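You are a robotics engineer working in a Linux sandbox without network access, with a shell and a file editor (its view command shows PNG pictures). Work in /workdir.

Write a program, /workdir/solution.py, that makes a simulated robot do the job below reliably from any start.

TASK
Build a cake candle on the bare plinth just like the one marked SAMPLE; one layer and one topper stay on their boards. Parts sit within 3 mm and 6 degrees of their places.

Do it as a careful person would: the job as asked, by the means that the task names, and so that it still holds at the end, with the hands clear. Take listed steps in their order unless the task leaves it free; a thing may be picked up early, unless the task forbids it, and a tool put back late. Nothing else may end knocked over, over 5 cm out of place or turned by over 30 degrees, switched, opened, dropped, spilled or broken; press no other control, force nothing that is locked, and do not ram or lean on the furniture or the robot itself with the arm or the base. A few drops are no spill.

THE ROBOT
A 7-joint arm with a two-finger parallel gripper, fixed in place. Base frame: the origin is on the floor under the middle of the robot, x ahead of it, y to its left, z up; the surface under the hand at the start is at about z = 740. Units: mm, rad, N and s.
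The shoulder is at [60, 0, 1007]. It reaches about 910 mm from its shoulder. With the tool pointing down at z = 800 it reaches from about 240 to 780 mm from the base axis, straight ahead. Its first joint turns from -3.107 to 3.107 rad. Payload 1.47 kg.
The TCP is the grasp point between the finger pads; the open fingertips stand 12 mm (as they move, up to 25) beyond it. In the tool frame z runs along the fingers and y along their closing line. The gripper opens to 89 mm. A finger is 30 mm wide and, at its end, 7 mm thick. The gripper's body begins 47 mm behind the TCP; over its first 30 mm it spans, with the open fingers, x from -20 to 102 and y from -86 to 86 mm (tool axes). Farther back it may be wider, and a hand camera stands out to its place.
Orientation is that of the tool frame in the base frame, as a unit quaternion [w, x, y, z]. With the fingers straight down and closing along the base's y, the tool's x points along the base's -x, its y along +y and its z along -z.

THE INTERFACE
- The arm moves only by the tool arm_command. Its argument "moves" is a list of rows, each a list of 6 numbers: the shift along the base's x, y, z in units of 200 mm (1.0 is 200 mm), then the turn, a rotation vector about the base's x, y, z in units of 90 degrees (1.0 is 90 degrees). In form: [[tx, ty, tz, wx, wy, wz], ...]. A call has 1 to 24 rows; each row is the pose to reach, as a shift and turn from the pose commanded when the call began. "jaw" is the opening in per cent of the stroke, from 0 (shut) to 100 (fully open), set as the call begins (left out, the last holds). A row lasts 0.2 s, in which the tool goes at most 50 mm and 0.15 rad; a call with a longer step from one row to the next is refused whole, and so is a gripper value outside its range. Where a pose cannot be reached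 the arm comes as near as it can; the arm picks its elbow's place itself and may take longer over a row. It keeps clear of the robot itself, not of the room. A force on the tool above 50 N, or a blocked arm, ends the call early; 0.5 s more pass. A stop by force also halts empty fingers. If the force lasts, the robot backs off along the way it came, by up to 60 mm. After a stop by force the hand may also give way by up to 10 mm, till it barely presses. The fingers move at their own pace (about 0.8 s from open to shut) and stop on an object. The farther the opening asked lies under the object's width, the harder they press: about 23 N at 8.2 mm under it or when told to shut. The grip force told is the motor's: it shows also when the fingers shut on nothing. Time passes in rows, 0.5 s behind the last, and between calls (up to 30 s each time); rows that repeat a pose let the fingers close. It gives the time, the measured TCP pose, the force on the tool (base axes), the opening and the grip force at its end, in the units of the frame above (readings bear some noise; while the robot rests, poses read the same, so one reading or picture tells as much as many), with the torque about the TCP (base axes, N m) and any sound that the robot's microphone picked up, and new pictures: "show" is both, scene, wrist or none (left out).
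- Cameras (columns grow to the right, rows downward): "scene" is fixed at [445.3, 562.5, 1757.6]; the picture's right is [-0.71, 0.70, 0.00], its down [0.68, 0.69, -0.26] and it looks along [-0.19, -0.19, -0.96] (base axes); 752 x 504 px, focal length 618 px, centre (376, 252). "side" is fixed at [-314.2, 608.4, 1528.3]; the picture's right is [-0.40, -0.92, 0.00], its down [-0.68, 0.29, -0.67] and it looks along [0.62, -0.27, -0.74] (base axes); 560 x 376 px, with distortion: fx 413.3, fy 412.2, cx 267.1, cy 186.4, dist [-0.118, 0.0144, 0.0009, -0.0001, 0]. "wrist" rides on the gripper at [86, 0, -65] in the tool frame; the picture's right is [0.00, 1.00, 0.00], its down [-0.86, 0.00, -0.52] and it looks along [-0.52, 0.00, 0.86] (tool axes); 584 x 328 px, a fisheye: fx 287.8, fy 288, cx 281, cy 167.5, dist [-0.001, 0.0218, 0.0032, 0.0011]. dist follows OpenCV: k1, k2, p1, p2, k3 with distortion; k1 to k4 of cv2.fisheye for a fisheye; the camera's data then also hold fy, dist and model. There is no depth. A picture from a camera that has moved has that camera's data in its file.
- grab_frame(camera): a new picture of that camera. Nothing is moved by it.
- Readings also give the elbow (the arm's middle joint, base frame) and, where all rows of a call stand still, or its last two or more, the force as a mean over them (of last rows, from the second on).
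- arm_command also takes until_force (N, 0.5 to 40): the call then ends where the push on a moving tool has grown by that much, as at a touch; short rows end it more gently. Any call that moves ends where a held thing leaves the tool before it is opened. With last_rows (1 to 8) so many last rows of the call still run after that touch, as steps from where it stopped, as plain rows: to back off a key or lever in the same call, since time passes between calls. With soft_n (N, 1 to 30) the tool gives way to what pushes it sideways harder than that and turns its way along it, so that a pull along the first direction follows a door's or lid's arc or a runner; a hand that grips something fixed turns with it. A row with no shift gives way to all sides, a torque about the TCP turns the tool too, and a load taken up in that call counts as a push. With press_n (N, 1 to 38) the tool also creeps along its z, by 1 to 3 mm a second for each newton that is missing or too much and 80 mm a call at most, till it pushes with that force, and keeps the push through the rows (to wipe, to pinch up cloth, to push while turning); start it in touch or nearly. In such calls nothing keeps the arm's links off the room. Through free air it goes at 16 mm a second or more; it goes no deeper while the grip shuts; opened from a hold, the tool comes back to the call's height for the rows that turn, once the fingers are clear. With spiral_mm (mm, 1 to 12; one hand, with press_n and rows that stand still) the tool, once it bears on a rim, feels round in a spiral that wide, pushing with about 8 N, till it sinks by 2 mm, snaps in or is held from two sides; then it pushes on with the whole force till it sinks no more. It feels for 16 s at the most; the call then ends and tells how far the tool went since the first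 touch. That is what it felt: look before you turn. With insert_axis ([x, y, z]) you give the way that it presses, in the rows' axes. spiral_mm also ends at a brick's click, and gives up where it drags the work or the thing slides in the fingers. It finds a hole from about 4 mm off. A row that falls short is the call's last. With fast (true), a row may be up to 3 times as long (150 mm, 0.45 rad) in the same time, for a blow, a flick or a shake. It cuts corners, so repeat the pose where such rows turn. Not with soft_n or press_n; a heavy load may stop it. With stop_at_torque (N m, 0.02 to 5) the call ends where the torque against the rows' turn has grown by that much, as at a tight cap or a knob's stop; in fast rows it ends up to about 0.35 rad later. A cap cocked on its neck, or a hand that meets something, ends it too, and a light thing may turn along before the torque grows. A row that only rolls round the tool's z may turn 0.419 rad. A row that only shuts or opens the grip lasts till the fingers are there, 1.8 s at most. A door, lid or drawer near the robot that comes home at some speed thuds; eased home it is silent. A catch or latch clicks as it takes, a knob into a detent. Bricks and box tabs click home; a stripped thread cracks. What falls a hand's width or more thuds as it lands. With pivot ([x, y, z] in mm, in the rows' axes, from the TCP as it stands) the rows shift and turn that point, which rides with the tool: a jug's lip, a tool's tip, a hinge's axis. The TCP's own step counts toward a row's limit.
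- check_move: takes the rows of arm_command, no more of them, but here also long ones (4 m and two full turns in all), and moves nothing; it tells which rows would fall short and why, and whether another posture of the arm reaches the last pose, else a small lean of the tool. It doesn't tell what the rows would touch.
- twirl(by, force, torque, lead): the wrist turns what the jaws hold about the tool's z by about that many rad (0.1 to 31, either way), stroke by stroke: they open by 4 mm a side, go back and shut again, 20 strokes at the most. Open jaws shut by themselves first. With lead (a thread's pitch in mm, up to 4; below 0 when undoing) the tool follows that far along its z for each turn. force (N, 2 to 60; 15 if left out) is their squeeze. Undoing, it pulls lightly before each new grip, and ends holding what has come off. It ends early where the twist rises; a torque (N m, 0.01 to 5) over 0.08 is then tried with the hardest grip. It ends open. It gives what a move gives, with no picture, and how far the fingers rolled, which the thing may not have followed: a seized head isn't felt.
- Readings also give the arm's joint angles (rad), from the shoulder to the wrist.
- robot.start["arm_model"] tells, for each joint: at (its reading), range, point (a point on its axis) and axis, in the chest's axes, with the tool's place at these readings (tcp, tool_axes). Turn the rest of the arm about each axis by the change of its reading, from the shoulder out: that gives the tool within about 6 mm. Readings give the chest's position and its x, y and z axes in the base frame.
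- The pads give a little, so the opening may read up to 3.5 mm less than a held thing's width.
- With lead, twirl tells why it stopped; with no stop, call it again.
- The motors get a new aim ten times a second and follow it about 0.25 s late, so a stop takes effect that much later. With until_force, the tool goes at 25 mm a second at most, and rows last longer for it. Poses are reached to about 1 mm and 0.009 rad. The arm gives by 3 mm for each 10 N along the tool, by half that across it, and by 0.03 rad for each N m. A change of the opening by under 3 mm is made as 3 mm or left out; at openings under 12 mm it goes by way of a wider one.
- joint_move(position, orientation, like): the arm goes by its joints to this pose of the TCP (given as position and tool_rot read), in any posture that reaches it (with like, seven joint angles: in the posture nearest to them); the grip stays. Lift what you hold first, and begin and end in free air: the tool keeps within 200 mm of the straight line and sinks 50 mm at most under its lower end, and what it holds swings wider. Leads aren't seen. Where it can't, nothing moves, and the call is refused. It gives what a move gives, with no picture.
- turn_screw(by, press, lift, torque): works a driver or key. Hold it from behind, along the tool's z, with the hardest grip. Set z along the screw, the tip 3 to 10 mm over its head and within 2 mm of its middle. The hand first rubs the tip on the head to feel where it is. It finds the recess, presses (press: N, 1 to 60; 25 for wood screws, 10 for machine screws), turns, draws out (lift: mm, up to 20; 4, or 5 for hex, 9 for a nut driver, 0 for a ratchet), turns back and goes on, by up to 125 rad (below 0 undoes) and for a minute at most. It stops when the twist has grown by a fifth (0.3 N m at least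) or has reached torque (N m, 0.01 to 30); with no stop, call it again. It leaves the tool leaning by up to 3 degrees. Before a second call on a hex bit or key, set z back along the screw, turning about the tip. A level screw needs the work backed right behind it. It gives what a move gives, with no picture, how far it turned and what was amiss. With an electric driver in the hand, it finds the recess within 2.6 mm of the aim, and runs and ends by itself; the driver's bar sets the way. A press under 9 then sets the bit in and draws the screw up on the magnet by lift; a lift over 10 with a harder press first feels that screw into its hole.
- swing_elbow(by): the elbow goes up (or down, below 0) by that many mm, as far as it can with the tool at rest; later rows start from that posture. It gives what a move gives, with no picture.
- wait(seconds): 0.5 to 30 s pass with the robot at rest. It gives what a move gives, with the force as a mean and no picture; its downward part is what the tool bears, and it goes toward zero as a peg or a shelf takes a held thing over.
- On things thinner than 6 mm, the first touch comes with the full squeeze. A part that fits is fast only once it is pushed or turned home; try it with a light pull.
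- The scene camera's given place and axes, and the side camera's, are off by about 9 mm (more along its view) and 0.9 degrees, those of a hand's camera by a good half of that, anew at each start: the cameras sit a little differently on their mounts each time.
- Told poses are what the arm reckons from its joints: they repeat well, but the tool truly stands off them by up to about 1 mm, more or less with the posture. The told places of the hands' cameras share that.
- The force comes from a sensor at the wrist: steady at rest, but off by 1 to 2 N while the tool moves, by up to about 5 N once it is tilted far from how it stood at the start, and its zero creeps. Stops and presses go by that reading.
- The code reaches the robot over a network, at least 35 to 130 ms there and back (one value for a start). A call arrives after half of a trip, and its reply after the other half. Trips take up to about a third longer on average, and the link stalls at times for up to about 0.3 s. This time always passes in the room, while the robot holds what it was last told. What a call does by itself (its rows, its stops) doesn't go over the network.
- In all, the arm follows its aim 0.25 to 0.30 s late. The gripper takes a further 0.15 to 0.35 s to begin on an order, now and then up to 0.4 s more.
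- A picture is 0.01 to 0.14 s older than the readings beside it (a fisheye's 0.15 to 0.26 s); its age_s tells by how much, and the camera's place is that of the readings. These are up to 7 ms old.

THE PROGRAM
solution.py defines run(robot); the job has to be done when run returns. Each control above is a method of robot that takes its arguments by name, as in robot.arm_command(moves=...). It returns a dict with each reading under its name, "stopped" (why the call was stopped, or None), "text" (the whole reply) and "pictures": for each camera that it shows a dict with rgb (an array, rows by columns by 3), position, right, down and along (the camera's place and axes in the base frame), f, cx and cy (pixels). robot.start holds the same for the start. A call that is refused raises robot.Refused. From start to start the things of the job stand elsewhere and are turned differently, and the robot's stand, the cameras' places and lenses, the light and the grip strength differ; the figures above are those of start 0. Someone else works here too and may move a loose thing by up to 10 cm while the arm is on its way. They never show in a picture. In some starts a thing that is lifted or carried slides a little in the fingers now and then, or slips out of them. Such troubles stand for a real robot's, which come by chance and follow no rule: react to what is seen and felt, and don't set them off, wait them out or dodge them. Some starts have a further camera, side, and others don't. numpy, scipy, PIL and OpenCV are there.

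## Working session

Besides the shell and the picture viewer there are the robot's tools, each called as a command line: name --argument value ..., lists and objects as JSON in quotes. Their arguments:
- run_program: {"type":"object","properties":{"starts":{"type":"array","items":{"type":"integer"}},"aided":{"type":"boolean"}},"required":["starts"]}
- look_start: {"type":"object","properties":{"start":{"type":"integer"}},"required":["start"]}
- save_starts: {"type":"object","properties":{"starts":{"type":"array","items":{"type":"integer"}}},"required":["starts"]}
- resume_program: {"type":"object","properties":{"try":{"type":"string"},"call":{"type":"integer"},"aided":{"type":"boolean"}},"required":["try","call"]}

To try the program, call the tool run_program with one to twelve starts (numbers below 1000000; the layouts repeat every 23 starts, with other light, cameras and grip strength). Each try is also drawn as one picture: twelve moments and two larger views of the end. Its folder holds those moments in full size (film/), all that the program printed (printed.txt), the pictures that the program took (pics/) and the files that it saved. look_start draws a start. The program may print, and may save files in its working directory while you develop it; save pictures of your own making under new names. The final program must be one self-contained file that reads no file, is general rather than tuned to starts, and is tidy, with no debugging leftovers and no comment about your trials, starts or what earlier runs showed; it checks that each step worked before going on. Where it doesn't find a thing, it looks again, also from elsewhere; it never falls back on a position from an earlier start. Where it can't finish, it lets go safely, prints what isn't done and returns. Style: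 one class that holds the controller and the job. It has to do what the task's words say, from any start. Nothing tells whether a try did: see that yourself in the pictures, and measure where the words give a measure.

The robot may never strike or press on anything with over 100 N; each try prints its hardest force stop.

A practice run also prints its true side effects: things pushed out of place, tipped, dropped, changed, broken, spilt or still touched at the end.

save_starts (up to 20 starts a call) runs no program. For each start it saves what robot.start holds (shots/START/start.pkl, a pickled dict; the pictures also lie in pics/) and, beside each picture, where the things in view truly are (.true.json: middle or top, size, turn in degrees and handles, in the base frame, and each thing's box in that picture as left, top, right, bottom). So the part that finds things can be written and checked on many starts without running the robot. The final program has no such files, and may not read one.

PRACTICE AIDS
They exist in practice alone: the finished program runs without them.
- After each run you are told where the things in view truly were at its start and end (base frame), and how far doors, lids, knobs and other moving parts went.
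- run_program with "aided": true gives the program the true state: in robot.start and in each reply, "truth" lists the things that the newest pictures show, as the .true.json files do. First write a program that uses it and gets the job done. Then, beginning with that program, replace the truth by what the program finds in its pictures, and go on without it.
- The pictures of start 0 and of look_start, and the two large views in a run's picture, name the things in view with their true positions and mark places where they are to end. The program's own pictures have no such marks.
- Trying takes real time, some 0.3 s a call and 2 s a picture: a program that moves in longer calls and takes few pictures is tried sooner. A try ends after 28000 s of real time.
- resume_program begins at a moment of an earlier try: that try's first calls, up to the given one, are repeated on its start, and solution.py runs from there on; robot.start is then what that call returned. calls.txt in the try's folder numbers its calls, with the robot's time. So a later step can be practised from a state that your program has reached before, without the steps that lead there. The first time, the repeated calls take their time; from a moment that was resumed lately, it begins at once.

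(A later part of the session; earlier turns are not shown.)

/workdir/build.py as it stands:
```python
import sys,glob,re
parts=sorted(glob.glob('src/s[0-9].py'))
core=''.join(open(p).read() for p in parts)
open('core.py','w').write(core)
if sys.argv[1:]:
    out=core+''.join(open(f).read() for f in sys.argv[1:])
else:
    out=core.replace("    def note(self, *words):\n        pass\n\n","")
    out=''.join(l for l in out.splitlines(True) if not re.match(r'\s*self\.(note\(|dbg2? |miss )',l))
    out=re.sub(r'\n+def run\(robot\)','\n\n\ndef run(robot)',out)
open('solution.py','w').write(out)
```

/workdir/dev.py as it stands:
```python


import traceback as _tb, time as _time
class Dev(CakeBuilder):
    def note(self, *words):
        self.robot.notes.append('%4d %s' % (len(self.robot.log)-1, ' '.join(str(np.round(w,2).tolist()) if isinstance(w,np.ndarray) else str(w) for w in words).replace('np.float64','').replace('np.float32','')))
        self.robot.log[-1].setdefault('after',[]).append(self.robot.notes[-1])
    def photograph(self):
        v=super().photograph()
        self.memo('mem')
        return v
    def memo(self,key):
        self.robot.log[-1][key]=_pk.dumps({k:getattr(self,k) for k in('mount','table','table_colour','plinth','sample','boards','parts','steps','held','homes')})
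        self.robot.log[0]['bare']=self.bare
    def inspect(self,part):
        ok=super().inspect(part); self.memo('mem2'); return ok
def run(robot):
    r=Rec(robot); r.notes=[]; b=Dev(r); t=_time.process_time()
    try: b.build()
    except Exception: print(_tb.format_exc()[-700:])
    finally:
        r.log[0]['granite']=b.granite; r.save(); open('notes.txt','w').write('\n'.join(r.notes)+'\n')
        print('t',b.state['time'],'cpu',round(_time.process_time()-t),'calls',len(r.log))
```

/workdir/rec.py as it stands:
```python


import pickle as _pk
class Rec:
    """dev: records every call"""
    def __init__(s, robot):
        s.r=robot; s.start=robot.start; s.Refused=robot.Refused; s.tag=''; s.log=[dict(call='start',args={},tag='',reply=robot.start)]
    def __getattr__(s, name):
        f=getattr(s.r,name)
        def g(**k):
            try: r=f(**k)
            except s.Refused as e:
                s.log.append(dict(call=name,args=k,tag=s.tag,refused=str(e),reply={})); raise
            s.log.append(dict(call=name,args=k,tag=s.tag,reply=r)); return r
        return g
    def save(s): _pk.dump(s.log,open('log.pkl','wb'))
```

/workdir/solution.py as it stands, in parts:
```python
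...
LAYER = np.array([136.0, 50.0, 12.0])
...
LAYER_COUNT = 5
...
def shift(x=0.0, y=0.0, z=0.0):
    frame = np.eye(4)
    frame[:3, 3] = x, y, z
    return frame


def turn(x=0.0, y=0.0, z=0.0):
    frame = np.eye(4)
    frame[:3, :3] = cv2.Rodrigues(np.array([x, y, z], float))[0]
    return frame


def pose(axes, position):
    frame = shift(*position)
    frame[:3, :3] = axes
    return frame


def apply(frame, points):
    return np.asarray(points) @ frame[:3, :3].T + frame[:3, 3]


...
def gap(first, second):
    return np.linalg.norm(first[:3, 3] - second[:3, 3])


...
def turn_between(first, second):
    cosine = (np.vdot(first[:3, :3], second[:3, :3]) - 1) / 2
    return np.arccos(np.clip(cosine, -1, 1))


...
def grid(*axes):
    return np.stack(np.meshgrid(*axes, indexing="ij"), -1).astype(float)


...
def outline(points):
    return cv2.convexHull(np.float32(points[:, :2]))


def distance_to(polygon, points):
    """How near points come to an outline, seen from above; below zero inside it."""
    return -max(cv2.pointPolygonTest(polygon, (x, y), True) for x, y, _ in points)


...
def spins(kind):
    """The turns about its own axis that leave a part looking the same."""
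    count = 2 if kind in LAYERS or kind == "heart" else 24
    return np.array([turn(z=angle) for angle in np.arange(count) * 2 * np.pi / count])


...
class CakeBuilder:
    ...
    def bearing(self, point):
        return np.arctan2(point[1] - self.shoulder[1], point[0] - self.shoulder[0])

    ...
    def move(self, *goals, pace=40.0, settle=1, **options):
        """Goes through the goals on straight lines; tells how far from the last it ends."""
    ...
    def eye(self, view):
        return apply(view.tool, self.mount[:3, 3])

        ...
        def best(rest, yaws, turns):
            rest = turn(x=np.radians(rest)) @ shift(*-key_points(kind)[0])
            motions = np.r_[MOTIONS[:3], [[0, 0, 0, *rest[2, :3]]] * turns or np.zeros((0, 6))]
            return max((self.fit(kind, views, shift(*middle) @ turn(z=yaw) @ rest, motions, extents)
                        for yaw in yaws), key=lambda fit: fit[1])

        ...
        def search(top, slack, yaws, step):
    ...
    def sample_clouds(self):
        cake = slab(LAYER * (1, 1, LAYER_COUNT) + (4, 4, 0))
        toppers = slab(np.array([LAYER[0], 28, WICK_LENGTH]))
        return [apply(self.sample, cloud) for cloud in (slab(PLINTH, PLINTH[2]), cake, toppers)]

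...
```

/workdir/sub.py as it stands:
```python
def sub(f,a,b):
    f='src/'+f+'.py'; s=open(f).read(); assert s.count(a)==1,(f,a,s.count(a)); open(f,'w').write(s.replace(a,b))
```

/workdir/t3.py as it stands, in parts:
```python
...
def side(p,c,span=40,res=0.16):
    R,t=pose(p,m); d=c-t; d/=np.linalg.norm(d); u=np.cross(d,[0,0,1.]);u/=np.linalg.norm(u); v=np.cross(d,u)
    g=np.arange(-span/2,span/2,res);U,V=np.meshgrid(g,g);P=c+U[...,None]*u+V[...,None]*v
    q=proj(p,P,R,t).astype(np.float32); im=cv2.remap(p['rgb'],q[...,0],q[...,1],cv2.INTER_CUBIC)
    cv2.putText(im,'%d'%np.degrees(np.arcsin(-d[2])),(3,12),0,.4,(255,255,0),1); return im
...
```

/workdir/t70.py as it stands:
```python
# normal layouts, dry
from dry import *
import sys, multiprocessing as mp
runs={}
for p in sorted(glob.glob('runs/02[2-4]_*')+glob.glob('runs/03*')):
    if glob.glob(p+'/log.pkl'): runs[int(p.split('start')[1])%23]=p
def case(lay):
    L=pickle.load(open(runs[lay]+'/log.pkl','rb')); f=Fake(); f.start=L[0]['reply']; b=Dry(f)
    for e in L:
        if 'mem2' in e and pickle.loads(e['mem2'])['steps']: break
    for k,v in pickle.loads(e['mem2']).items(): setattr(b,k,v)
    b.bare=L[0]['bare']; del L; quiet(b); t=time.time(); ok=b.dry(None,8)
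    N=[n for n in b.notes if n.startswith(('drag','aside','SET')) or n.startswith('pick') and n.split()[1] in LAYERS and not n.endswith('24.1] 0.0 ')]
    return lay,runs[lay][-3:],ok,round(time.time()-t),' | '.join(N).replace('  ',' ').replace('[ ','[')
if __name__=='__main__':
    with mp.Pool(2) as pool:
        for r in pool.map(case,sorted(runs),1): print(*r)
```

View /workdir/v/pl.png

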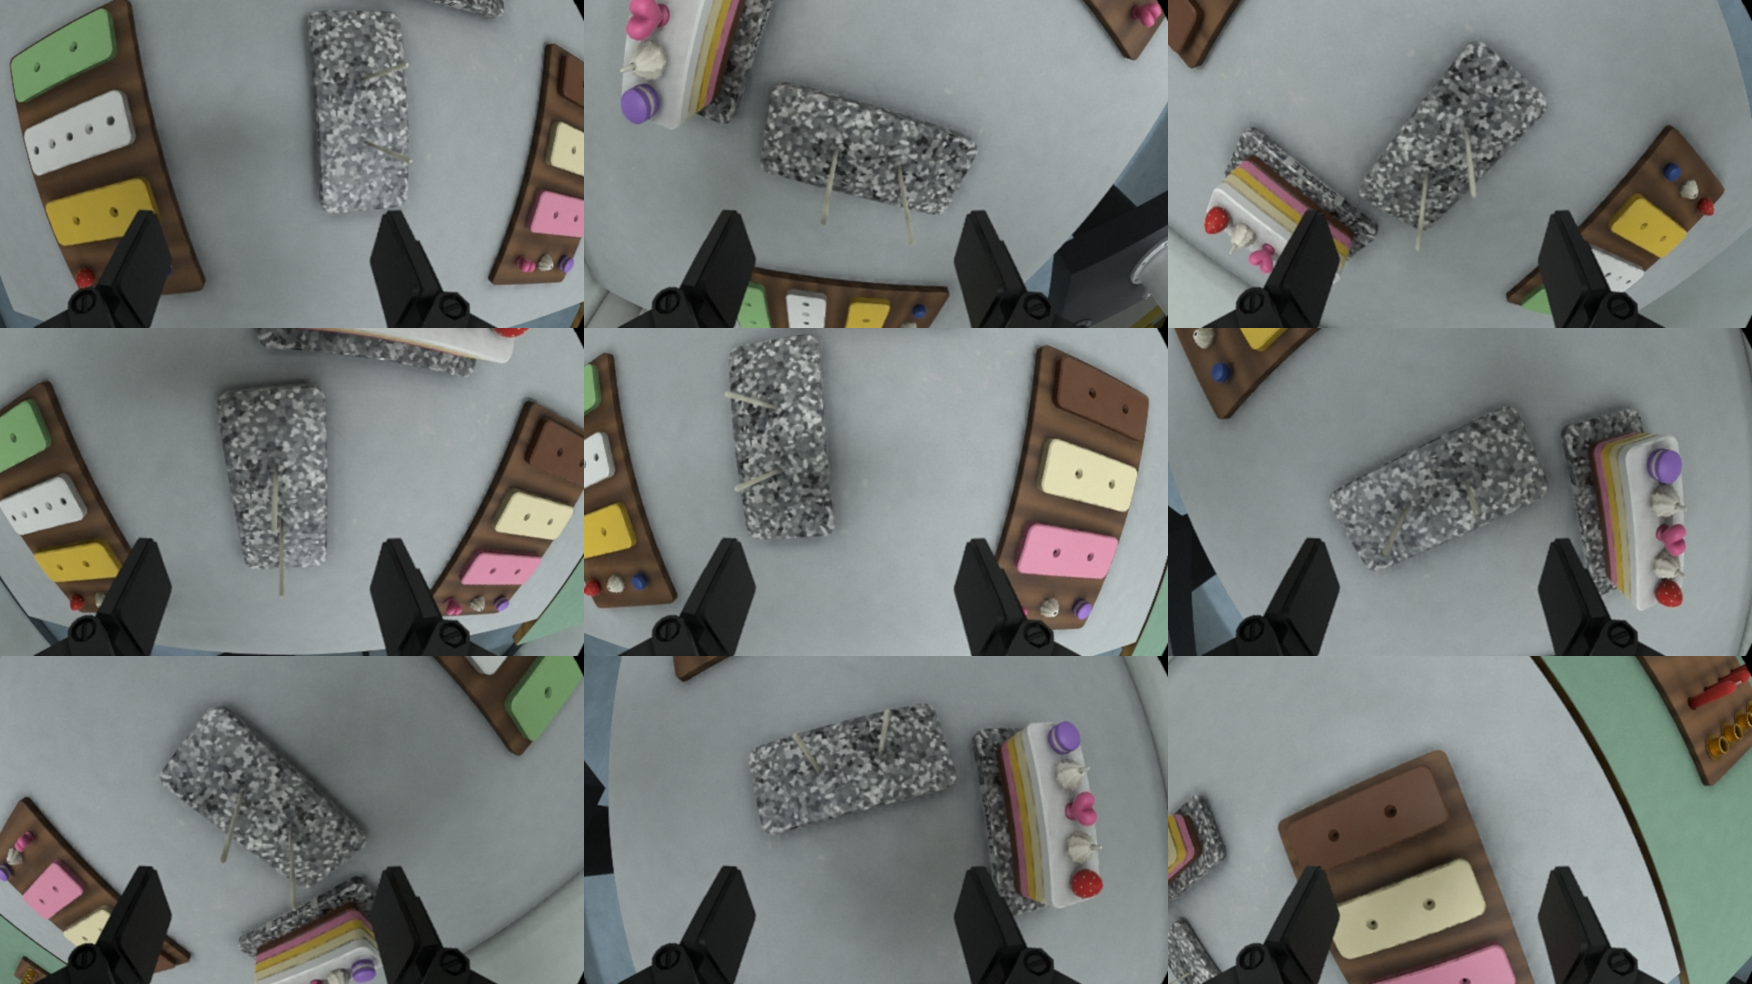

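```bash
cd /workdir && python3 - <<'E'
from sub import sub
sub('s1','''            if self.move(*way, over, settle=2, **options) < 3 and turn_between(self.tool, over) < 0.03:
''','''            short = self.move(*way, over, settle=2, **options)
            if short < 3 and turn_between(self.tool, over) < 0.03:
''')
sub('s5','''            for kind, middle in seen if abs(np.hypot(x, y) - length) < best[0] else ():
                error = np.hypot(np.hypot(x, y) - length, np.linalg.norm(middle - (first + last) / 2))
''','''            stretch = abs(np.hypot(x, y) - length)
            for kind, middle in seen if stretch < best[0] else ():
                error = np.hypot(stretch, np.linalg.norm(middle - (first + last) / 2))
''')
sub('s5','''            _, top = search(self.plinth, slack, yaws, 1.0)
            score, top = search(top, 3, np.arange(-1, 1.1, 0.25), 0.5) if top is not None else (0, top)
''','''            score, top = search(self.plinth, slack, yaws, 1.0)
            if top is not None:
                score, top = search(top, 3, np.arange(-1, 1.1, 0.25), 0.5)
''')
sub('s6','''        along = np.array(scene["along"])
        middle = self.bearing(scene["position"] + along * (self.table - scene["position"][2]) / along[2])
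''','''        eye, along = np.array(scene["position"]), np.array(scene["along"])
        middle = self.bearing(eye + along * (self.table - eye[2]) / along[2])
''')
sub('s6','''        self.steps = [Record(kind=kind, done=False,
                             seats=[shift(along, 0, level * LAYER[2]) @ spin for spin in spins(kind)])
                      for kind, along, level in places]
''','''        for kind, along, level in places:
            seats = list(shift(along, 0, level * LAYER[2]) @ spins(kind))
            self.steps.append(Record(kind=kind, seats=seats, done=False))
''')
sub('s7','''        spots = [apply(board, grid(range(-60, 61, 20), range(-120, 121, 20), [0]).reshape(-1, 3))
                 for board in self.boards]
        spots = np.r_[np.concatenate(spots)[:, :2], np.unique((self.bare.data / 20).round() * 20, axis=0)]
''','''        on_board = grid(range(-60, 61, 20), range(-120, 121, 20), [0]).reshape(-1, 3)
        on_table = np.unique((self.bare.data / 20).round() * 20, axis=0)
        spots = np.concatenate([*(apply(board, on_board)[:, :2] for board in self.boards), on_table])
''')
sub('s7','''                site = shift(*spot, level - apply(attitude, points)[:, 2].min()) @ turn(z=angle) @ attitude
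''','''                height = level - apply(attitude, points)[:, 2].min()
                site = shift(*spot, height) @ turn(z=angle) @ attitude
''')
sub('s7','"""The free shifts after which a layer would lie so well supported and be so safe to grip."""','"""Free shifts, the shortest first, that leave a layer so well supported and grippable."""')
sub('s7','"""The strokes by which the fingertips could shove a layer: from behind, or pressed on it."""','"""Strokes by which the fingertips could shove a layer: from behind, or pressed on it."""')
sub('s7','''        sides = [pose(upright[:3, :3], over[:3, 3] + side * upright[:3, 1]) for side in (-115, 115)]
        sample = outline(self.sample_clouds()[0])
        sides.sort(key=lambda side: gap(side, self.tool) + 150 * (distance_to(sample, [side[:3, 3]]) < 50))
        for beside in sides:
''','''        sides = [pose(upright[:3, :3], over[:3, 3] + side * upright[:3, 1]) for side in (-115, 115)]
        sample = outline(self.sample_clouds()[0])

        def cost(side):
            return gap(side, self.tool) + 150 * (distance_to(sample, [side[:3, 3]]) < 50)

        for beside in sorted(sides, key=cost):
''')
sub('s8','''            choices.append([shift(along, 0, LAYER_COUNT * LAYER[2]) @ spin
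                            for along in PEG_HOLES if along not in taken for spin in spins("swirl")])
''','''            holes = [along for along in PEG_HOLES if along not in taken]
            choices.append([shift(along, 0, LAYER_COUNT * LAYER[2]) @ spin
                            for along in holes for spin in spins("swirl")])
''')
E
python3 build.py;  awk 'length>100{print FILENAME":"FNR": "$0}' solution.py; wc solution.py
```

```text
solution.py:1151:         spots = np.concatenate([*(apply(board, on_board)[:, :2] for board in self.boards), on_table])
 1504  9269 78727 solution.py
```

```bash
cd /workdir && python3 - <<'E'
from sub import sub
sub('s7','''        on_table = np.unique((self.bare.data / 20).round() * 20, axis=0)
        spots = np.concatenate([*(apply(board, on_board)[:, :2] for board in self.boards), on_table])
''','''        spots = np.concatenate([np.unique((self.bare.data / 20).round() * 20, axis=0),
                                *(apply(board, on_board)[:, :2] for board in self.boards)])
''')
sub('s5','''        return lambda points: heights[tuple(np.int32(points[..., :2] - corner + 0.5).T[::-1])].T
''','''
        def height(points):
            cells = np.clip(np.int32(points[..., :2] - corner + 0.5), 0, len(heights) - 1)
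            return heights[cells[..., 1], cells[..., 0]]
        return height
''')
E
python3 build.py; python3 t70.py | grep -E "pick|drag|False" | cut -c1-150; python3 build.py rec.py dev.py
```

```text
1 300 True 2 pick white [-5.8 0. 27.7] 0.3 
4 303 True 13 aside cream [400. 400. 764.] 0.0 | drag brown [-34. -30.  0.] 0.3 0.3 60 | pick white [-2.7 0. 26.9] 0.15 
10 424 True 10 aside cream [460. 340. 763.] 0.0 | drag brown [-36. -66.  0.] 0.5 0.5 60 | pick cream [-0.  0. 27.1] 0.0 
11 425 True 11 aside cream [640. 140. 764.] 0.0 | drag brown [-73. -32. -1.] 0.5 0.3 60 
12 426 True 19 aside pink [420. 300. 764.] 0.0 | pick cream [2.7 0. 26.9] 0.15 | aside cream [299. 442. 767.] 0.0 | drag brown [-67. -60. -1.] 0.6 0.4
14 428 True 12 aside cream [620. 40. 764.] 0.0 | drag brown [-56. -33.  0.] 0.4 0.4 60 
17 431 True 11 aside cream [700. 140. 764.] 0.0 | drag brown [-61. -59.  0.] 0.5 0.5 60 | pick white [50.8 -0. 27.7] 0.3 
20 411 True 4 drag white [-31. -46.  0.] 0.4 0.4 60 
```

run_program --starts '[437,438,441,447,448,449,451,452,453,454,455,457]'

```text
start 437: the program ran to its end; ended at 420 s after 264 calls; force stops 0; side effects: none; picture: runs/035_start437/film.png
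truly, at the start (base frame, mm): cake plinth middle [406.0, 480.0, 791.0], turned -131.0 degrees; brown wax layer middle [548.0, 394.0, 758.0], turned -36.0 degrees; pink wax layer middle [455.0, 264.0, 758.0], turned -36.0 degrees; yellow wax layer middle [150.0, 637.0, 758.0], turned -57.0 degrees; cream wax layer middle [502.0, 329.0, 758.0], turned -36.0 degrees; white wax layer middle [217.0, 681.0, 758.0], turned -57.0 degrees; cream swirl middle [95.0, 600.0, 761.0], turned -57.0 degrees; cream swirl middle [417.0, 210.0, 761.0], turned -36.0 degrees; wax macaron middle [459.0, 180.0, 756.0], turned -36.0 degrees; wax heart middle [374.0, 240.0, 759.0], turned -36.0 degrees; wax strawberry middle [66.0, 644.0, 759.0], turned -57.0 degrees; wax blueberry middle [123.0, 557.0, 756.0], turned -57.0 degrees; strawberry layer board middle [188.0, 662.0, 751.0], turned -57.0 degrees
truly, at the end (base frame, mm): cake plinth middle [406.0, 480.0, 791.0], turned -131.0 degrees; brown wax layer middle [405.0, 479.0, 762.0], turned 50.0 degrees; pink wax layer middle [405.0, 479.0, 774.0], turned 49.0 degrees; yellow wax layer middle [406.0, 480.0, 786.0], turned -131.0 degrees; cream wax layer middle [406.0, 480.0, 798.0], turned 48.0 degrees; white wax layer middle [406.0, 480.0, 810.0], turned -132.0 degrees; cream swirl middle [389.0, 460.0, 825.0], turned -103.0 degrees; cream swirl middle [423.0, 500.0, 825.0], turned -21.0 degrees; wax macaron middle [441.0, 519.0, 820.0], turned -36.0 degrees; wax heart middle [406.0, 480.0, 823.0], turned 48.0 degrees; wax strawberry middle [371.0, 442.0, 823.0], turned -71.0 degrees; sample cake candle middle [500.0, 621.0, 791.0], turned -53.0 degrees; wax blueberry middle [123.0, 557.0, 756.0], turned -57.0 degrees; green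 wax layer middle [284.0, 725.0, 758.0], turned -57.0 degrees; strawberry layer board middle [188.0, 662.0, 751.0], turned -57.0 degrees; macaron layer board middle [482.0, 301.0, 751.0], turned -36.0 degrees
The sample, from the bottom up: brown, pink, yellow, cream, white, heart, strawberry, macaron
The cake candle is finished.
t 420.3 cpu 45 calls 265

start 438: the program ran to its end; ended at 452 s after 259 calls; force stops 0; side effects: none; picture: runs/035_start438/film.png
truly, at the start (base frame, mm): cake plinth middle [453.0, 558.0, 791.0], turned -151.0 degrees; brown wax layer middle [622.0, 425.0, 758.0], turned -40.0 degrees; pink wax layer middle [519.0, 303.0, 758.0], turned -40.0 degrees; yellow wax layer middle [232.0, 658.0, 758.0], turned -50.0 degrees; cream wax layer middle [571.0, 364.0, 758.0], turned -40.0 degrees; white wax layer middle [293.0, 710.0, 758.0], turned -50.0 degrees; cream swirl middle [181.0, 616.0, 761.0], turned -50.0 degrees; cream swirl middle [477.0, 252.0, 761.0], turned -40.0 degrees; wax macaron middle [516.0, 219.0, 756.0], turned -40.0 degrees; wax heart middle [437.0, 286.0, 759.0], turned -40.0 degrees; wax strawberry middle [148.0, 656.0, 759.0], turned -50.0 degrees; wax blueberry middle [215.0, 576.0, 756.0], turned -50.0 degrees
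truly, at the end (base frame, mm): cake plinth middle [454.0, 558.0, 791.0], turned -151.0 degrees; brown wax layer middle [453.0, 559.0, 762.0], turned 30.0 degrees; pink wax layer middle [453.0, 558.0, 774.0], turned 29.0 degrees; yellow wax layer middle [454.0, 558.0, 786.0], turned -151.0 degrees; cream wax layer middle [454.0, 558.0, 798.0], turned 29.0 degrees; white wax layer middle [453.0, 558.0, 810.0], turned -151.0 degrees; cream swirl middle [431.0, 546.0, 825.0], turned -94.0 degrees; cream swirl middle [477.0, 571.0, 825.0], turned -37.0 degrees; wax macaron middle [499.0, 583.0, 820.0], turned 109.0 degrees; wax heart middle [454.0, 558.0, 823.0], turned 30.0 degrees; wax strawberry middle [408.0, 533.0, 823.0], turned -79.0 degrees; wax blueberry middle [215.0, 576.0, 756.0], turned -50.0 degrees; strawberry layer board middle [267.0, 688.0, 751.0], turned -50.0 degrees; green wax layer middle [355.0, 761.0, 758.0], turned -50.0 degrees; sample cake candle middle [597.0, 674.0, 791.0], turned -65.0 degrees; macaron layer board middle [549.0, 338.0, 751.0], turned -40.0 degrees
The sample, from the bottom up: brown, pink, yellow, cream, white, heart, strawberry, macaron
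The cake candle is finished.
t 452.1 cpu 42 calls 260

start 441: the program ran to its end; ended at 479 s after 288 calls; force stops 0; side effects: none; picture: runs/035_start441/film.png
truly, at the start (base frame, mm): cake plinth middle [493.0, 521.0, 791.0], turned 33.0 degrees; brown wax layer middle [700.0, 385.0, 758.0], turned -49.0 degrees; pink wax layer middle [579.0, 280.0, 758.0], turned -49.0 degrees; yellow wax layer middle [217.0, 655.0, 758.0], turned -56.0 degrees; cream wax layer middle [639.0, 333.0, 758.0], turned -49.0 degrees; white wax layer middle [284.0, 700.0, 758.0], turned -56.0 degrees; cream swirl middle [163.0, 618.0, 761.0], turned -56.0 degrees; cream swirl middle [529.0, 237.0, 761.0], turned -49.0 degrees; wax macaron middle [563.0, 198.0, 756.0], turned -49.0 degrees; wax heart middle [495.0, 276.0, 759.0], turned -49.0 degrees; wax strawberry middle [133.0, 661.0, 759.0], turned -56.0 degrees; macaron layer board middle [614.0, 311.0, 751.0], turned -49.0 degrees
truly, at the end (base frame, mm): cake plinth middle [493.0, 521.0, 791.0], turned 33.0 degrees; brown wax layer middle [493.0, 521.0, 762.0], turned 33.0 degrees; pink wax layer middle [493.0, 521.0, 774.0], turned 32.0 degrees; yellow wax layer middle [493.0, 521.0, 786.0], turned -147.0 degrees; cream wax layer middle [493.0, 521.0, 798.0], turned -147.0 degrees; white wax layer middle [493.0, 521.0, 810.0], turned -146.0 degrees; cream swirl middle [471.0, 508.0, 825.0], turned -101.0 degrees; cream swirl middle [515.0, 535.0, 825.0], turned -46.0 degrees; wax macaron middle [450.0, 492.0, 820.0], turned -49.0 degrees; wax heart middle [493.0, 521.0, 823.0], turned 35.0 degrees; wax strawberry middle [536.0, 551.0, 823.0], turned 20.0 degrees; sample cake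 candle middle [646.0, 623.0, 791.0], turned -38.0 degrees; green wax layer middle [350.0, 744.0, 758.0], turned -56.0 degrees; strawberry layer board middle [255.0, 680.0, 751.0], turned -56.0 degrees; wax blueberry middle [192.0, 575.0, 756.0], turned -56.0 degrees; macaron layer board middle [614.0, 310.0, 751.0], turned -49.0 degrees
The sample, from the bottom up: brown, pink, yellow, cream, white, heart, strawberry, macaron
The cake candle is finished.
t 478.6 cpu 56 calls 289

start 447: the program ran to its end; ended at 498 s after 290 calls; force stops 0; side effects: none; picture: runs/035_start447/film.png
truly, at the start (base frame, mm): cake plinth middle [497.0, 475.0, 791.0], turned -59.0 degrees; brown wax layer middle [725.0, 411.0, 758.0], turned -28.0 degrees; pink wax layer middle [650.0, 270.0, 758.0], turned -28.0 degrees; yellow wax layer middle [279.0, 595.0, 758.0], turned -56.0 degrees; cream wax layer middle [687.0, 341.0, 758.0], turned -28.0 degrees; white wax layer middle [346.0, 640.0, 758.0], turned -56.0 degrees; cream swirl middle [225.0, 558.0, 761.0], turned -56.0 degrees; cream swirl middle [618.0, 212.0, 761.0], turned -28.0 degrees; wax macaron middle [664.0, 188.0, 756.0], turned -28.0 degrees; wax heart middle [573.0, 237.0, 759.0], turned -28.0 degrees; wax strawberry middle [196.0, 601.0, 759.0], turned -56.0 degrees
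truly, at the end (base frame, mm): cake plinth middle [497.0, 475.0, 791.0], turned -59.0 degrees; brown wax layer middle [498.0, 475.0, 762.0], turned -59.0 degrees; pink wax layer middle [497.0, 475.0, 774.0], turned -58.0 degrees; yellow wax layer middle [497.0, 475.0, 786.0], turned -59.0 degrees; cream wax layer middle [497.0, 475.0, 798.0], turned -59.0 degrees; white wax layer middle [497.0, 475.0, 810.0], turned -59.0 degrees; cream swirl middle [511.0, 453.0, 825.0], turned -10.0 degrees; cream swirl middle [483.0, 496.0, 825.0], turned -101.0 degrees; wax macaron middle [470.0, 519.0, 820.0], turned -73.0 degrees; wax heart middle [498.0, 474.0, 823.0], turned -58.0 degrees; wax strawberry middle [524.0, 430.0, 823.0], turned -41.0 degrees; wax blueberry middle [254.0, 515.0, 756.0], turned -56.0 degrees; strawberry layer board middle [317.0, 621.0, 751.0], turned -56.0 degrees; green wax layer middle [412.0, 685.0, 758.0], turned -56.0 degrees; sample cake candle middle [605.0, 596.0, 791.0], turned -17.0 degrees; macaron layer board middle [670.0, 310.0, 751.0], turned -28.0 degrees
The sample, from the bottom up: brown, pink, yellow, cream, white, heart, strawberry, macaron
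The cake candle is finished.
t 497.8 cpu 55 calls 291

start 448: the program ran to its end; ended at 506 s after 298 calls; force stops 0; side effects: none; picture: runs/035_start448/film.png
truly, at the start (base frame, mm): cake plinth middle [438.0, 579.0, 791.0], turned -21.0 degrees; brown wax layer middle [741.0, 399.0, 758.0], turned -66.0 degrees; pink wax layer middle [594.0, 334.0, 758.0], turned -66.0 degrees; yellow wax layer middle [183.0, 647.0, 758.0], turned -53.0 degrees; cream wax layer middle [667.0, 367.0, 758.0], turned -66.0 degrees; white wax layer middle [247.0, 694.0, 758.0], turned -53.0 degrees; cream swirl middle [130.0, 607.0, 761.0], turned -53.0 degrees; cream swirl middle [534.0, 307.0, 761.0], turned -66.0 degrees; wax macaron middle [555.0, 260.0, 756.0], turned -66.0 degrees; wax heart middle [513.0, 355.0, 759.0], turned -66.0 degrees; wax strawberry middle [99.0, 649.0, 759.0], turned -53.0 degrees; wax blueberry middle [161.0, 565.0, 756.0], turned -53.0 degrees; macaron layer board middle [636.0, 353.0, 751.0], turned -66.0 degrees; strawberry layer board middle [220.0, 674.0, 751.0], turned -53.0 degrees
truly, at the end (base frame, mm): cake plinth middle [438.0, 579.0, 791.0], turned -21.0 degrees; brown wax layer middle [438.0, 580.0, 762.0], turned -22.0 degrees; pink wax layer middle [438.0, 580.0, 774.0], turned -22.0 degrees; yellow wax layer middle [438.0, 580.0, 786.0], turned -22.0 degrees; cream wax layer middle [438.0, 579.0, 798.0], turned -21.0 degrees; white wax layer middle [438.0, 579.0, 810.0], turned -22.0 degrees; cream swirl middle [462.0, 570.0, 825.0], turned 1.0 degrees; cream swirl middle [413.0, 589.0, 825.0], turned -126.0 degrees; wax macaron middle [390.0, 598.0, 820.0], turned -82.0 degrees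; wax heart middle [438.0, 579.0, 823.0], turned -23.0 degrees; wax strawberry middle [486.0, 560.0, 823.0], turned -8.0 degrees; green wax layer middle [311.0, 742.0, 758.0], turned -53.0 degrees; strawberry layer board middle [220.0, 674.0, 751.0], turned -53.0 degrees; wax blueberry middle [161.0, 565.0, 756.0], turned -53.0 degrees; sample cake candle middle [574.0, 676.0, 791.0], turned -58.0 degrees; macaron layer board middle [636.0, 353.0, 751.0], turned -66.0 degrees
The sample, from the bottom up: brown, pink, yellow, cream, white, heart, strawberry, macaron
Setback: the yellow part slipped out of the fingers.
The cake candle is finished.
t 505.8 cpu 52 calls 299

start 449: the program ran to its end; ended at 550 s after 310 calls; force stops 0; side effects: none; picture: runs/035_start449/film.png
truly, at the start (base frame, mm): cake plinth middle [396.0, 515.0, 791.0], turned -41.0 degrees; brown wax layer middle [734.0, 426.0, 758.0], turned -48.0 degrees; pink wax layer middle [615.0, 319.0, 758.0], turned -48.0 degrees; yellow wax layer middle [188.0, 616.0, 758.0], turned -47.0 degrees; cream wax layer middle [675.0, 373.0, 758.0], turned -48.0 degrees; white wax layer middle [246.0, 671.0, 758.0], turned -47.0 degrees; cream swirl middle [140.0, 570.0, 761.0], turned -47.0 degrees; cream swirl middle [566.0, 275.0, 761.0], turned -48.0 degrees; wax macaron middle [601.0, 236.0, 756.0], turned -48.0 degrees; wax heart middle [531.0, 314.0, 759.0], turned -48.0 degrees; wax strawberry middle [105.0, 608.0, 759.0], turned -47.0 degrees; macaron layer board middle [649.0, 350.0, 751.0], turned -48.0 degrees
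truly, at the end (base frame, mm): cake plinth middle [396.0, 515.0, 791.0], turned -41.0 degrees; brown wax layer middle [396.0, 515.0, 762.0], turned -41.0 degrees; pink wax layer middle [396.0, 515.0, 774.0], turned -41.0 degrees; yellow wax layer middle [396.0, 515.0, 786.0], turned -41.0 degrees; cream wax layer middle [396.0, 515.0, 798.0], turned -41.0 degrees; white wax layer middle [396.0, 515.0, 810.0], turned -42.0 degrees; cream swirl middle [416.0, 497.0, 825.0], turned 14.0 degrees; cream swirl middle [376.0, 532.0, 825.0], turned -105.0 degrees; wax macaron middle [358.0, 549.0, 820.0], turned -93.0 degrees; wax heart middle [397.0, 515.0, 823.0], turned -41.0 degrees; wax strawberry middle [435.0, 480.0, 823.0], turned -17.0 degrees; wax blueberry middle [176.0, 532.0, 756.0], turned -47.0 degrees; strawberry layer board middle [222.0, 647.0, 751.0], turned -47.0 degrees; green wax layer middle [304.0, 726.0, 758.0], turned -47.0 degrees; sample cake candle middle [543.0, 664.0, 791.0], turned -24.0 degrees; macaron layer board middle [649.0, 350.0, 751.0], turned -48.0 degrees
The sample, from the bottom up: brown, pink, yellow, cream, white, heart, strawberry, macaron
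The cake candle is finished.
t 549.8 cpu 60 calls 311

start 451: the program ran to its end; ended at 501 s after 288 calls; force stops 0; side effects: none; picture: runs/035_start451/film.png
truly, at the start (base frame, mm): cake plinth middle [442.0, 394.0, 791.0], turned -49.0 degrees; brown wax layer middle [752.0, 330.0, 758.0], turned -60.0 degrees; pink wax layer middle [614.0, 249.0, 758.0], turned -60.0 degrees; yellow wax layer middle [222.0, 535.0, 758.0], turned -44.0 degrees; cream wax layer middle [683.0, 289.0, 758.0], turned -60.0 degrees; white wax layer middle [277.0, 593.0, 758.0], turned -44.0 degrees; cream swirl middle [176.0, 487.0, 761.0], turned -44.0 degrees; cream swirl middle [557.0, 216.0, 761.0], turned -60.0 degrees; wax macaron middle [583.0, 171.0, 756.0], turned -60.0 degrees; wax heart middle [531.0, 261.0, 759.0], turned -60.0 degrees; wax strawberry middle [139.0, 523.0, 759.0], turned -44.0 degrees; wax blueberry middle [214.0, 451.0, 756.0], turned -44.0 degrees; strawberry layer board middle [254.0, 568.0, 751.0], turned -44.0 degrees; green wax layer middle [332.0, 650.0, 758.0], turned -44.0 degrees; macaron layer board middle [654.0, 272.0, 751.0], turned -60.0 degrees
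truly, at the end (base frame, mm): cake plinth middle [443.0, 394.0, 791.0], turned -49.0 degrees; brown wax layer middle [442.0, 395.0, 762.0], turned -49.0 degrees; pink wax layer middle [442.0, 395.0, 774.0], turned -49.0 degrees; yellow wax layer middle [442.0, 395.0, 786.0], turned -49.0 degrees; cream wax layer middle [442.0, 395.0, 798.0], turned -49.0 degrees; white wax layer middle [442.0, 395.0, 810.0], turned -49.0 degrees; cream swirl middle [460.0, 375.0, 825.0], turned 19.0 degrees; cream swirl middle [425.0, 414.0, 825.0], turned -135.0 degrees; wax macaron middle [408.0, 434.0, 820.0], turned -90.0 degrees; wax heart middle [442.0, 395.0, 823.0], turned -49.0 degrees; wax strawberry middle [477.0, 356.0, 823.0], turned -29.0 degrees; wax blueberry middle [214.0, 451.0, 756.0], turned -44.0 degrees; strawberry layer board middle [254.0, 568.0, 751.0], turned -44.0 degrees; green wax layer middle [332.0, 650.0, 758.0], turned -44.0 degrees; sample cake candle middle [606.0, 611.0, 791.0], turned -16.0 degrees; macaron layer board middle [654.0, 272.0, 751.0], turned -60.0 degrees
The sample, from the bottom up: brown, pink, yellow, cream, white, heart, strawberry, macaron
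The cake candle is finished.
t 500.5 cpu 53 calls 289

start 452: the program ran to its end; ended at 430 s after 255 calls; force stops 0; side effects: none; picture: runs/035_start452/film.png
truly, at the start (base frame, mm): cake plinth middle [394.0, 488.0, 791.0], turned -134.0 degrees; brown wax layer middle [596.0, 363.0, 758.0], turned -47.0 degrees; pink wax layer middle [480.0, 253.0, 758.0], turned -47.0 degrees; yellow wax layer middle [195.0, 608.0, 758.0], turned -41.0 degrees; cream wax layer middle [538.0, 308.0, 758.0], turned -47.0 degrees; white wax layer middle [247.0, 669.0, 758.0], turned -41.0 degrees; cream swirl middle [152.0, 558.0, 761.0], turned -41.0 degrees; cream swirl middle [432.0, 207.0, 761.0], turned -47.0 degrees; wax macaron middle [468.0, 169.0, 756.0], turned -47.0 degrees; wax heart middle [396.0, 245.0, 759.0], turned -47.0 degrees; wax strawberry middle [113.0, 592.0, 759.0], turned -41.0 degrees; wax blueberry middle [192.0, 524.0, 756.0], turned -41.0 degrees; strawberry layer board middle [225.0, 643.0, 751.0], turned -41.0 degrees; green wax layer middle [300.0, 729.0, 758.0], turned -41.0 degrees
truly, at the end (base frame, mm): cake plinth middle [394.0, 488.0, 791.0], turned -134.0 degrees; brown wax layer middle [394.0, 489.0, 762.0], turned 46.0 degrees; pink wax layer middle [394.0, 489.0, 774.0], turned 46.0 degrees; yellow wax layer middle [394.0, 489.0, 786.0], turned -134.0 degrees; cream wax layer middle [394.0, 489.0, 798.0], turned 46.0 degrees; white wax layer middle [395.0, 489.0, 810.0], turned -134.0 degrees; cream swirl middle [376.0, 470.0, 825.0], turned -68.0 degrees; cream swirl middle [412.0, 507.0, 825.0], turned -11.0 degrees; wax macaron middle [359.0, 451.0, 820.0], turned -47.0 degrees;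 wax heart middle [395.0, 488.0, 823.0], turned 47.0 degrees; wax strawberry middle [431.0, 526.0, 823.0], turned -56.0 degrees; wax blueberry middle [192.0, 524.0, 756.0], turned -41.0 degrees; strawberry layer board middle [225.0, 643.0, 751.0], turned -41.0 degrees; green wax layer middle [300.0, 729.0, 758.0], turned -41.0 degrees; sample cake candle middle [593.0, 599.0, 791.0], turned -27.0 degrees; macaron layer board middle [514.0, 284.0, 751.0], turned -47.0 degrees
The sample, from the bottom up: brown, pink, yellow, cream, white, heart, strawberry, macaron
The cake candle is finished.
t 429.4 cpu 42 calls 256

start 453: the program ran to its end; ended at 481 s after 279 calls; force stops 0; side effects: none; picture: runs/035_start453/film.png
truly, at the start (base frame, mm): cake plinth middle [380.0, 497.0, 791.0], turned -78.0 degrees; brown wax layer middle [587.0, 377.0, 758.0], turned -23.0 degrees; pink wax layer middle [524.0, 230.0, 758.0], turned -23.0 degrees; yellow wax layer middle [139.0, 595.0, 758.0], turned -40.0 degrees; cream wax layer middle [556.0, 303.0, 758.0], turned -23.0 degrees; white wax layer middle [190.0, 656.0, 758.0], turned -40.0 degrees; cream swirl middle [96.0, 545.0, 761.0], turned -40.0 degrees; cream swirl middle [498.0, 169.0, 761.0], turned -23.0 degrees; wax macaron middle [546.0, 149.0, 756.0], turned -23.0 degrees; wax heart middle [451.0, 189.0, 759.0], turned -23.0 degrees; wax strawberry middle [56.0, 579.0, 759.0], turned -40.0 degrees; wax blueberry middle [135.0, 511.0, 756.0], turned -40.0 degrees; strawberry layer board middle [168.0, 630.0, 751.0], turned -40.0 degrees; green wax layer middle [242.0, 717.0, 758.0], turned -40.0 degrees
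truly, at the end (base frame, mm): cake plinth middle [380.0, 497.0, 791.0], turned -78.0 degrees; brown wax layer middle [381.0, 498.0, 762.0], turned -78.0 degrees; pink wax layer middle [380.0, 498.0, 774.0], turned -78.0 degrees; yellow wax layer middle [380.0, 498.0, 786.0], turned -78.0 degrees; cream wax layer middle [381.0, 498.0, 798.0], turned -77.0 degrees; white wax layer middle [381.0, 497.0, 810.0], turned -78.0 degrees; cream swirl middle [386.0, 473.0, 825.0], turned 0.0 degrees; cream swirl middle [375.0, 523.0, 825.0], turned 34.0 degrees; wax macaron middle [370.0, 549.0, 820.0], turned -82.0 degrees; wax heart middle [381.0, 498.0, 823.0], turned -77.0 degrees; wax strawberry middle [392.0, 447.0, 823.0], turned -42.0 degrees; wax blueberry middle [136.0, 511.0, 756.0], turned -40.0 degrees; strawberry layer board middle [169.0, 630.0, 751.0], turned -40.0 degrees; green wax layer middle [242.0, 717.0, 758.0], turned -40.0 degrees; sample cake candle middle [492.0, 625.0, 791.0], turned -56.0 degrees; macaron layer board middle [542.0, 272.0, 751.0], turned -23.0 degrees
The sample, from the bottom up: brown, pink, yellow, cream, white, heart, strawberry, macaron
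Setback: the swirl part slipped out of the fingers.
The cake candle is finished.
t 480.6 cpu 46 calls 280

start 454: the program ran to its end; ended at 493 s after 289 calls; force stops 0; side effects: none; picture: runs/035_start454/film.png
truly, at the start (base frame, mm): cake plinth middle [418.0, 517.0, 791.0], turned -47.0 degrees; brown wax layer middle [723.0, 425.0, 758.0], turned -46.0 degrees; pink wax layer middle [607.0, 315.0, 758.0], turned -46.0 degrees; yellow wax layer middle [256.0, 660.0, 758.0], turned -46.0 degrees; cream wax layer middle [665.0, 370.0, 758.0], turned -46.0 degrees; white wax layer middle [314.0, 716.0, 758.0], turned -46.0 degrees; cream swirl middle [209.0, 615.0, 761.0], turned -46.0 degrees; cream swirl middle [560.0, 269.0, 761.0], turned -46.0 degrees; wax macaron middle [595.0, 231.0, 756.0], turned -46.0 degrees; wax heart middle [501.0, 241.0, 756.0], turned -54.0 degrees; wax strawberry middle [173.0, 653.0, 759.0], turned -46.0 degrees
truly, at the end (base frame, mm): cake plinth middle [418.0, 517.0, 791.0], turned -47.0 degrees; brown wax layer middle [418.0, 517.0, 762.0], turned -47.0 degrees; pink wax layer middle [419.0, 517.0, 774.0], turned -48.0 degrees; yellow wax layer middle [419.0, 517.0, 786.0], turned -47.0 degrees; cream wax layer middle [418.0, 517.0, 798.0], turned -47.0 degrees; white wax layer middle [418.0, 516.0, 810.0], turned -48.0 degrees; cream swirl middle [436.0, 498.0, 825.0], turned 18.0 degrees; cream swirl middle [400.0, 536.0, 825.0], turned -117.0 degrees; wax macaron middle [383.0, 554.0, 820.0], turned -76.0 degrees; wax heart middle [418.0, 516.0, 823.0], turned -47.0 degrees; wax strawberry middle [454.0, 478.0, 823.0], turned -33.0 degrees; wax blueberry middle [245.0,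 577.0, 756.0], turned -46.0 degrees; strawberry layer board middle [290.0, 692.0, 751.0], turned -46.0 degrees; green wax layer middle [372.0, 771.0, 758.0], turned -46.0 degrees; sample cake candle middle [572.0, 632.0, 791.0], turned -35.0 degrees; macaron layer board middle [640.0, 346.0, 751.0], turned -46.0 degrees
The sample, from the bottom up: brown, pink, yellow, cream, white, heart, strawberry, macaron
The cake candle is finished.
t 492.7 cpu 53 calls 290

start 455: the program ran to its end; ended at 437 s after 273 calls; force stops 0; side effects: none; picture: runs/035_start455/film.png
truly, at the start (base frame, mm): cake plinth middle [397.0, 471.0, 791.0], turned -119.0 degrees; brown wax layer middle [538.0, 370.0, 758.0], turned -24.0 degrees; pink wax layer middle [472.0, 224.0, 758.0], turned -24.0 degrees; yellow wax layer middle [177.0, 604.0, 758.0], turned -62.0 degrees; cream wax layer middle [505.0, 297.0, 758.0], turned -24.0 degrees; white wax layer middle [248.0, 642.0, 758.0], turned -62.0 degrees; cream swirl middle [119.0, 573.0, 761.0], turned -62.0 degrees; cream swirl middle [445.0, 164.0, 761.0], turned -24.0 degrees; wax macaron middle [493.0, 143.0, 756.0], turned -24.0 degrees; wax heart middle [398.0, 186.0, 759.0], turned -24.0 degrees; wax strawberry middle [95.0, 618.0, 759.0], turned -62.0 degrees; macaron layer board middle [491.0, 266.0, 751.0], turned -24.0 degrees
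truly, at the end (base frame, mm): cake plinth middle [397.0, 471.0, 791.0], turned -119.0 degrees; brown wax layer middle [398.0, 471.0, 762.0], turned 61.0 degrees; pink wax layer middle [397.0, 472.0, 774.0], turned 61.0 degrees; yellow wax layer middle [397.0, 472.0, 786.0], turned -119.0 degrees; cream wax layer middle [398.0, 472.0, 798.0], turned 61.0 degrees; white wax layer middle [397.0, 472.0, 810.0], turned -119.0 degrees; cream swirl middle [385.0, 449.0, 825.0], turned -78.0 degrees; cream swirl middle [410.0, 495.0, 825.0], turned 21.0 degrees; wax macaron middle [423.0, 518.0, 820.0], turned -3.0 degrees; wax heart middle [398.0, 472.0, 823.0], turned 61.0 degrees; wax strawberry middle [372.0, 427.0, 823.0], turned -60.0 degrees; wax blueberry middle [144.0, 527.0, 756.0], turned -61.0 degrees; strawberry layer board middle [218.0, 626.0, 751.0], turned -62.0 degrees; macaron layer board middle [491.0, 266.0, 751.0], turned -24.0 degrees; green wax layer middle [318.0, 680.0, 758.0], turned -62.0 degrees; sample cake candle middle [554.0, 599.0, 791.0], turned -61.0 degrees
The sample, from the bottom up: brown, pink, yellow, cream, white, heart, strawberry, macaron
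Setback: the macaron part slipped out of the fingers.
The cake candle is finished.
t 436.7 cpu 43 calls 274

start 457: the program ran to its end; ended at 436 s after 268 calls; force stops 0; side effects: none; picture: runs/035_start457/film.png
truly, at the start (base frame, mm): cake plinth middle [425.0, 519.0, 791.0], turned 19.0 degrees; brown wax layer middle [610.0, 455.0, 758.0], turned -44.0 degrees; pink wax layer middle [499.0, 340.0, 758.0], turned -44.0 degrees; yellow wax layer middle [183.0, 680.0, 758.0], turned -33.0 degrees; cream wax layer middle [555.0, 398.0, 758.0], turned -44.0 degrees; white wax layer middle [227.0, 747.0, 758.0], turned -33.0 degrees; cream swirl middle [147.0, 624.0, 761.0], turned -33.0 degrees; cream swirl middle [454.0, 292.0, 761.0], turned -44.0 degrees; wax macaron middle [491.0, 256.0, 756.0], turned -44.0 degrees; wax heart middle [416.0, 328.0, 759.0], turned -44.0 degrees; wax strawberry middle [103.0, 653.0, 759.0], turned -33.0 degrees; macaron layer board middle [531.0, 373.0, 751.0], turned -44.0 degrees
truly, at the end (base frame, mm): cake plinth middle [425.0, 519.0, 791.0], turned 19.0 degrees; brown wax layer middle [425.0, 519.0, 762.0], turned 20.0 degrees; pink wax layer middle [425.0, 519.0, 774.0], turned 19.0 degrees; yellow wax layer middle [425.0, 519.0, 786.0], turned 19.0 degrees; cream wax layer middle [426.0, 519.0, 798.0], turned 19.0 degrees; white wax layer middle [425.0, 519.0, 810.0], turned 19.0 degrees; cream swirl middle [401.0, 510.0, 825.0], turned -94.0 degrees; cream swirl middle [450.0, 527.0, 825.0], turned -57.0 degrees; wax macaron middle [376.0, 502.0, 820.0], turned -45.0 degrees; wax heart middle [426.0, 519.0, 823.0], turned 19.0 degrees; wax strawberry middle [474.0,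 536.0, 823.0], turned -64.0 degrees; wax blueberry middle [191.0, 596.0, 756.0], turned -33.0 degrees; macaron layer board middle [531.0, 373.0, 751.0], turned -44.0 degrees; sample cake candle middle [537.0, 727.0, 791.0], turned -62.0 degrees; strawberry layer board middle [208.0, 718.0, 751.0], turned -33.0 degrees; green wax layer middle [271.0, 813.0, 758.0], turned -33.0 degrees
The sample, from the bottom up: brown, pink, yellow, cream, white, heart, strawberry, macaron
The cake candle is finished.
t 436.0 cpu 44 calls 269
```

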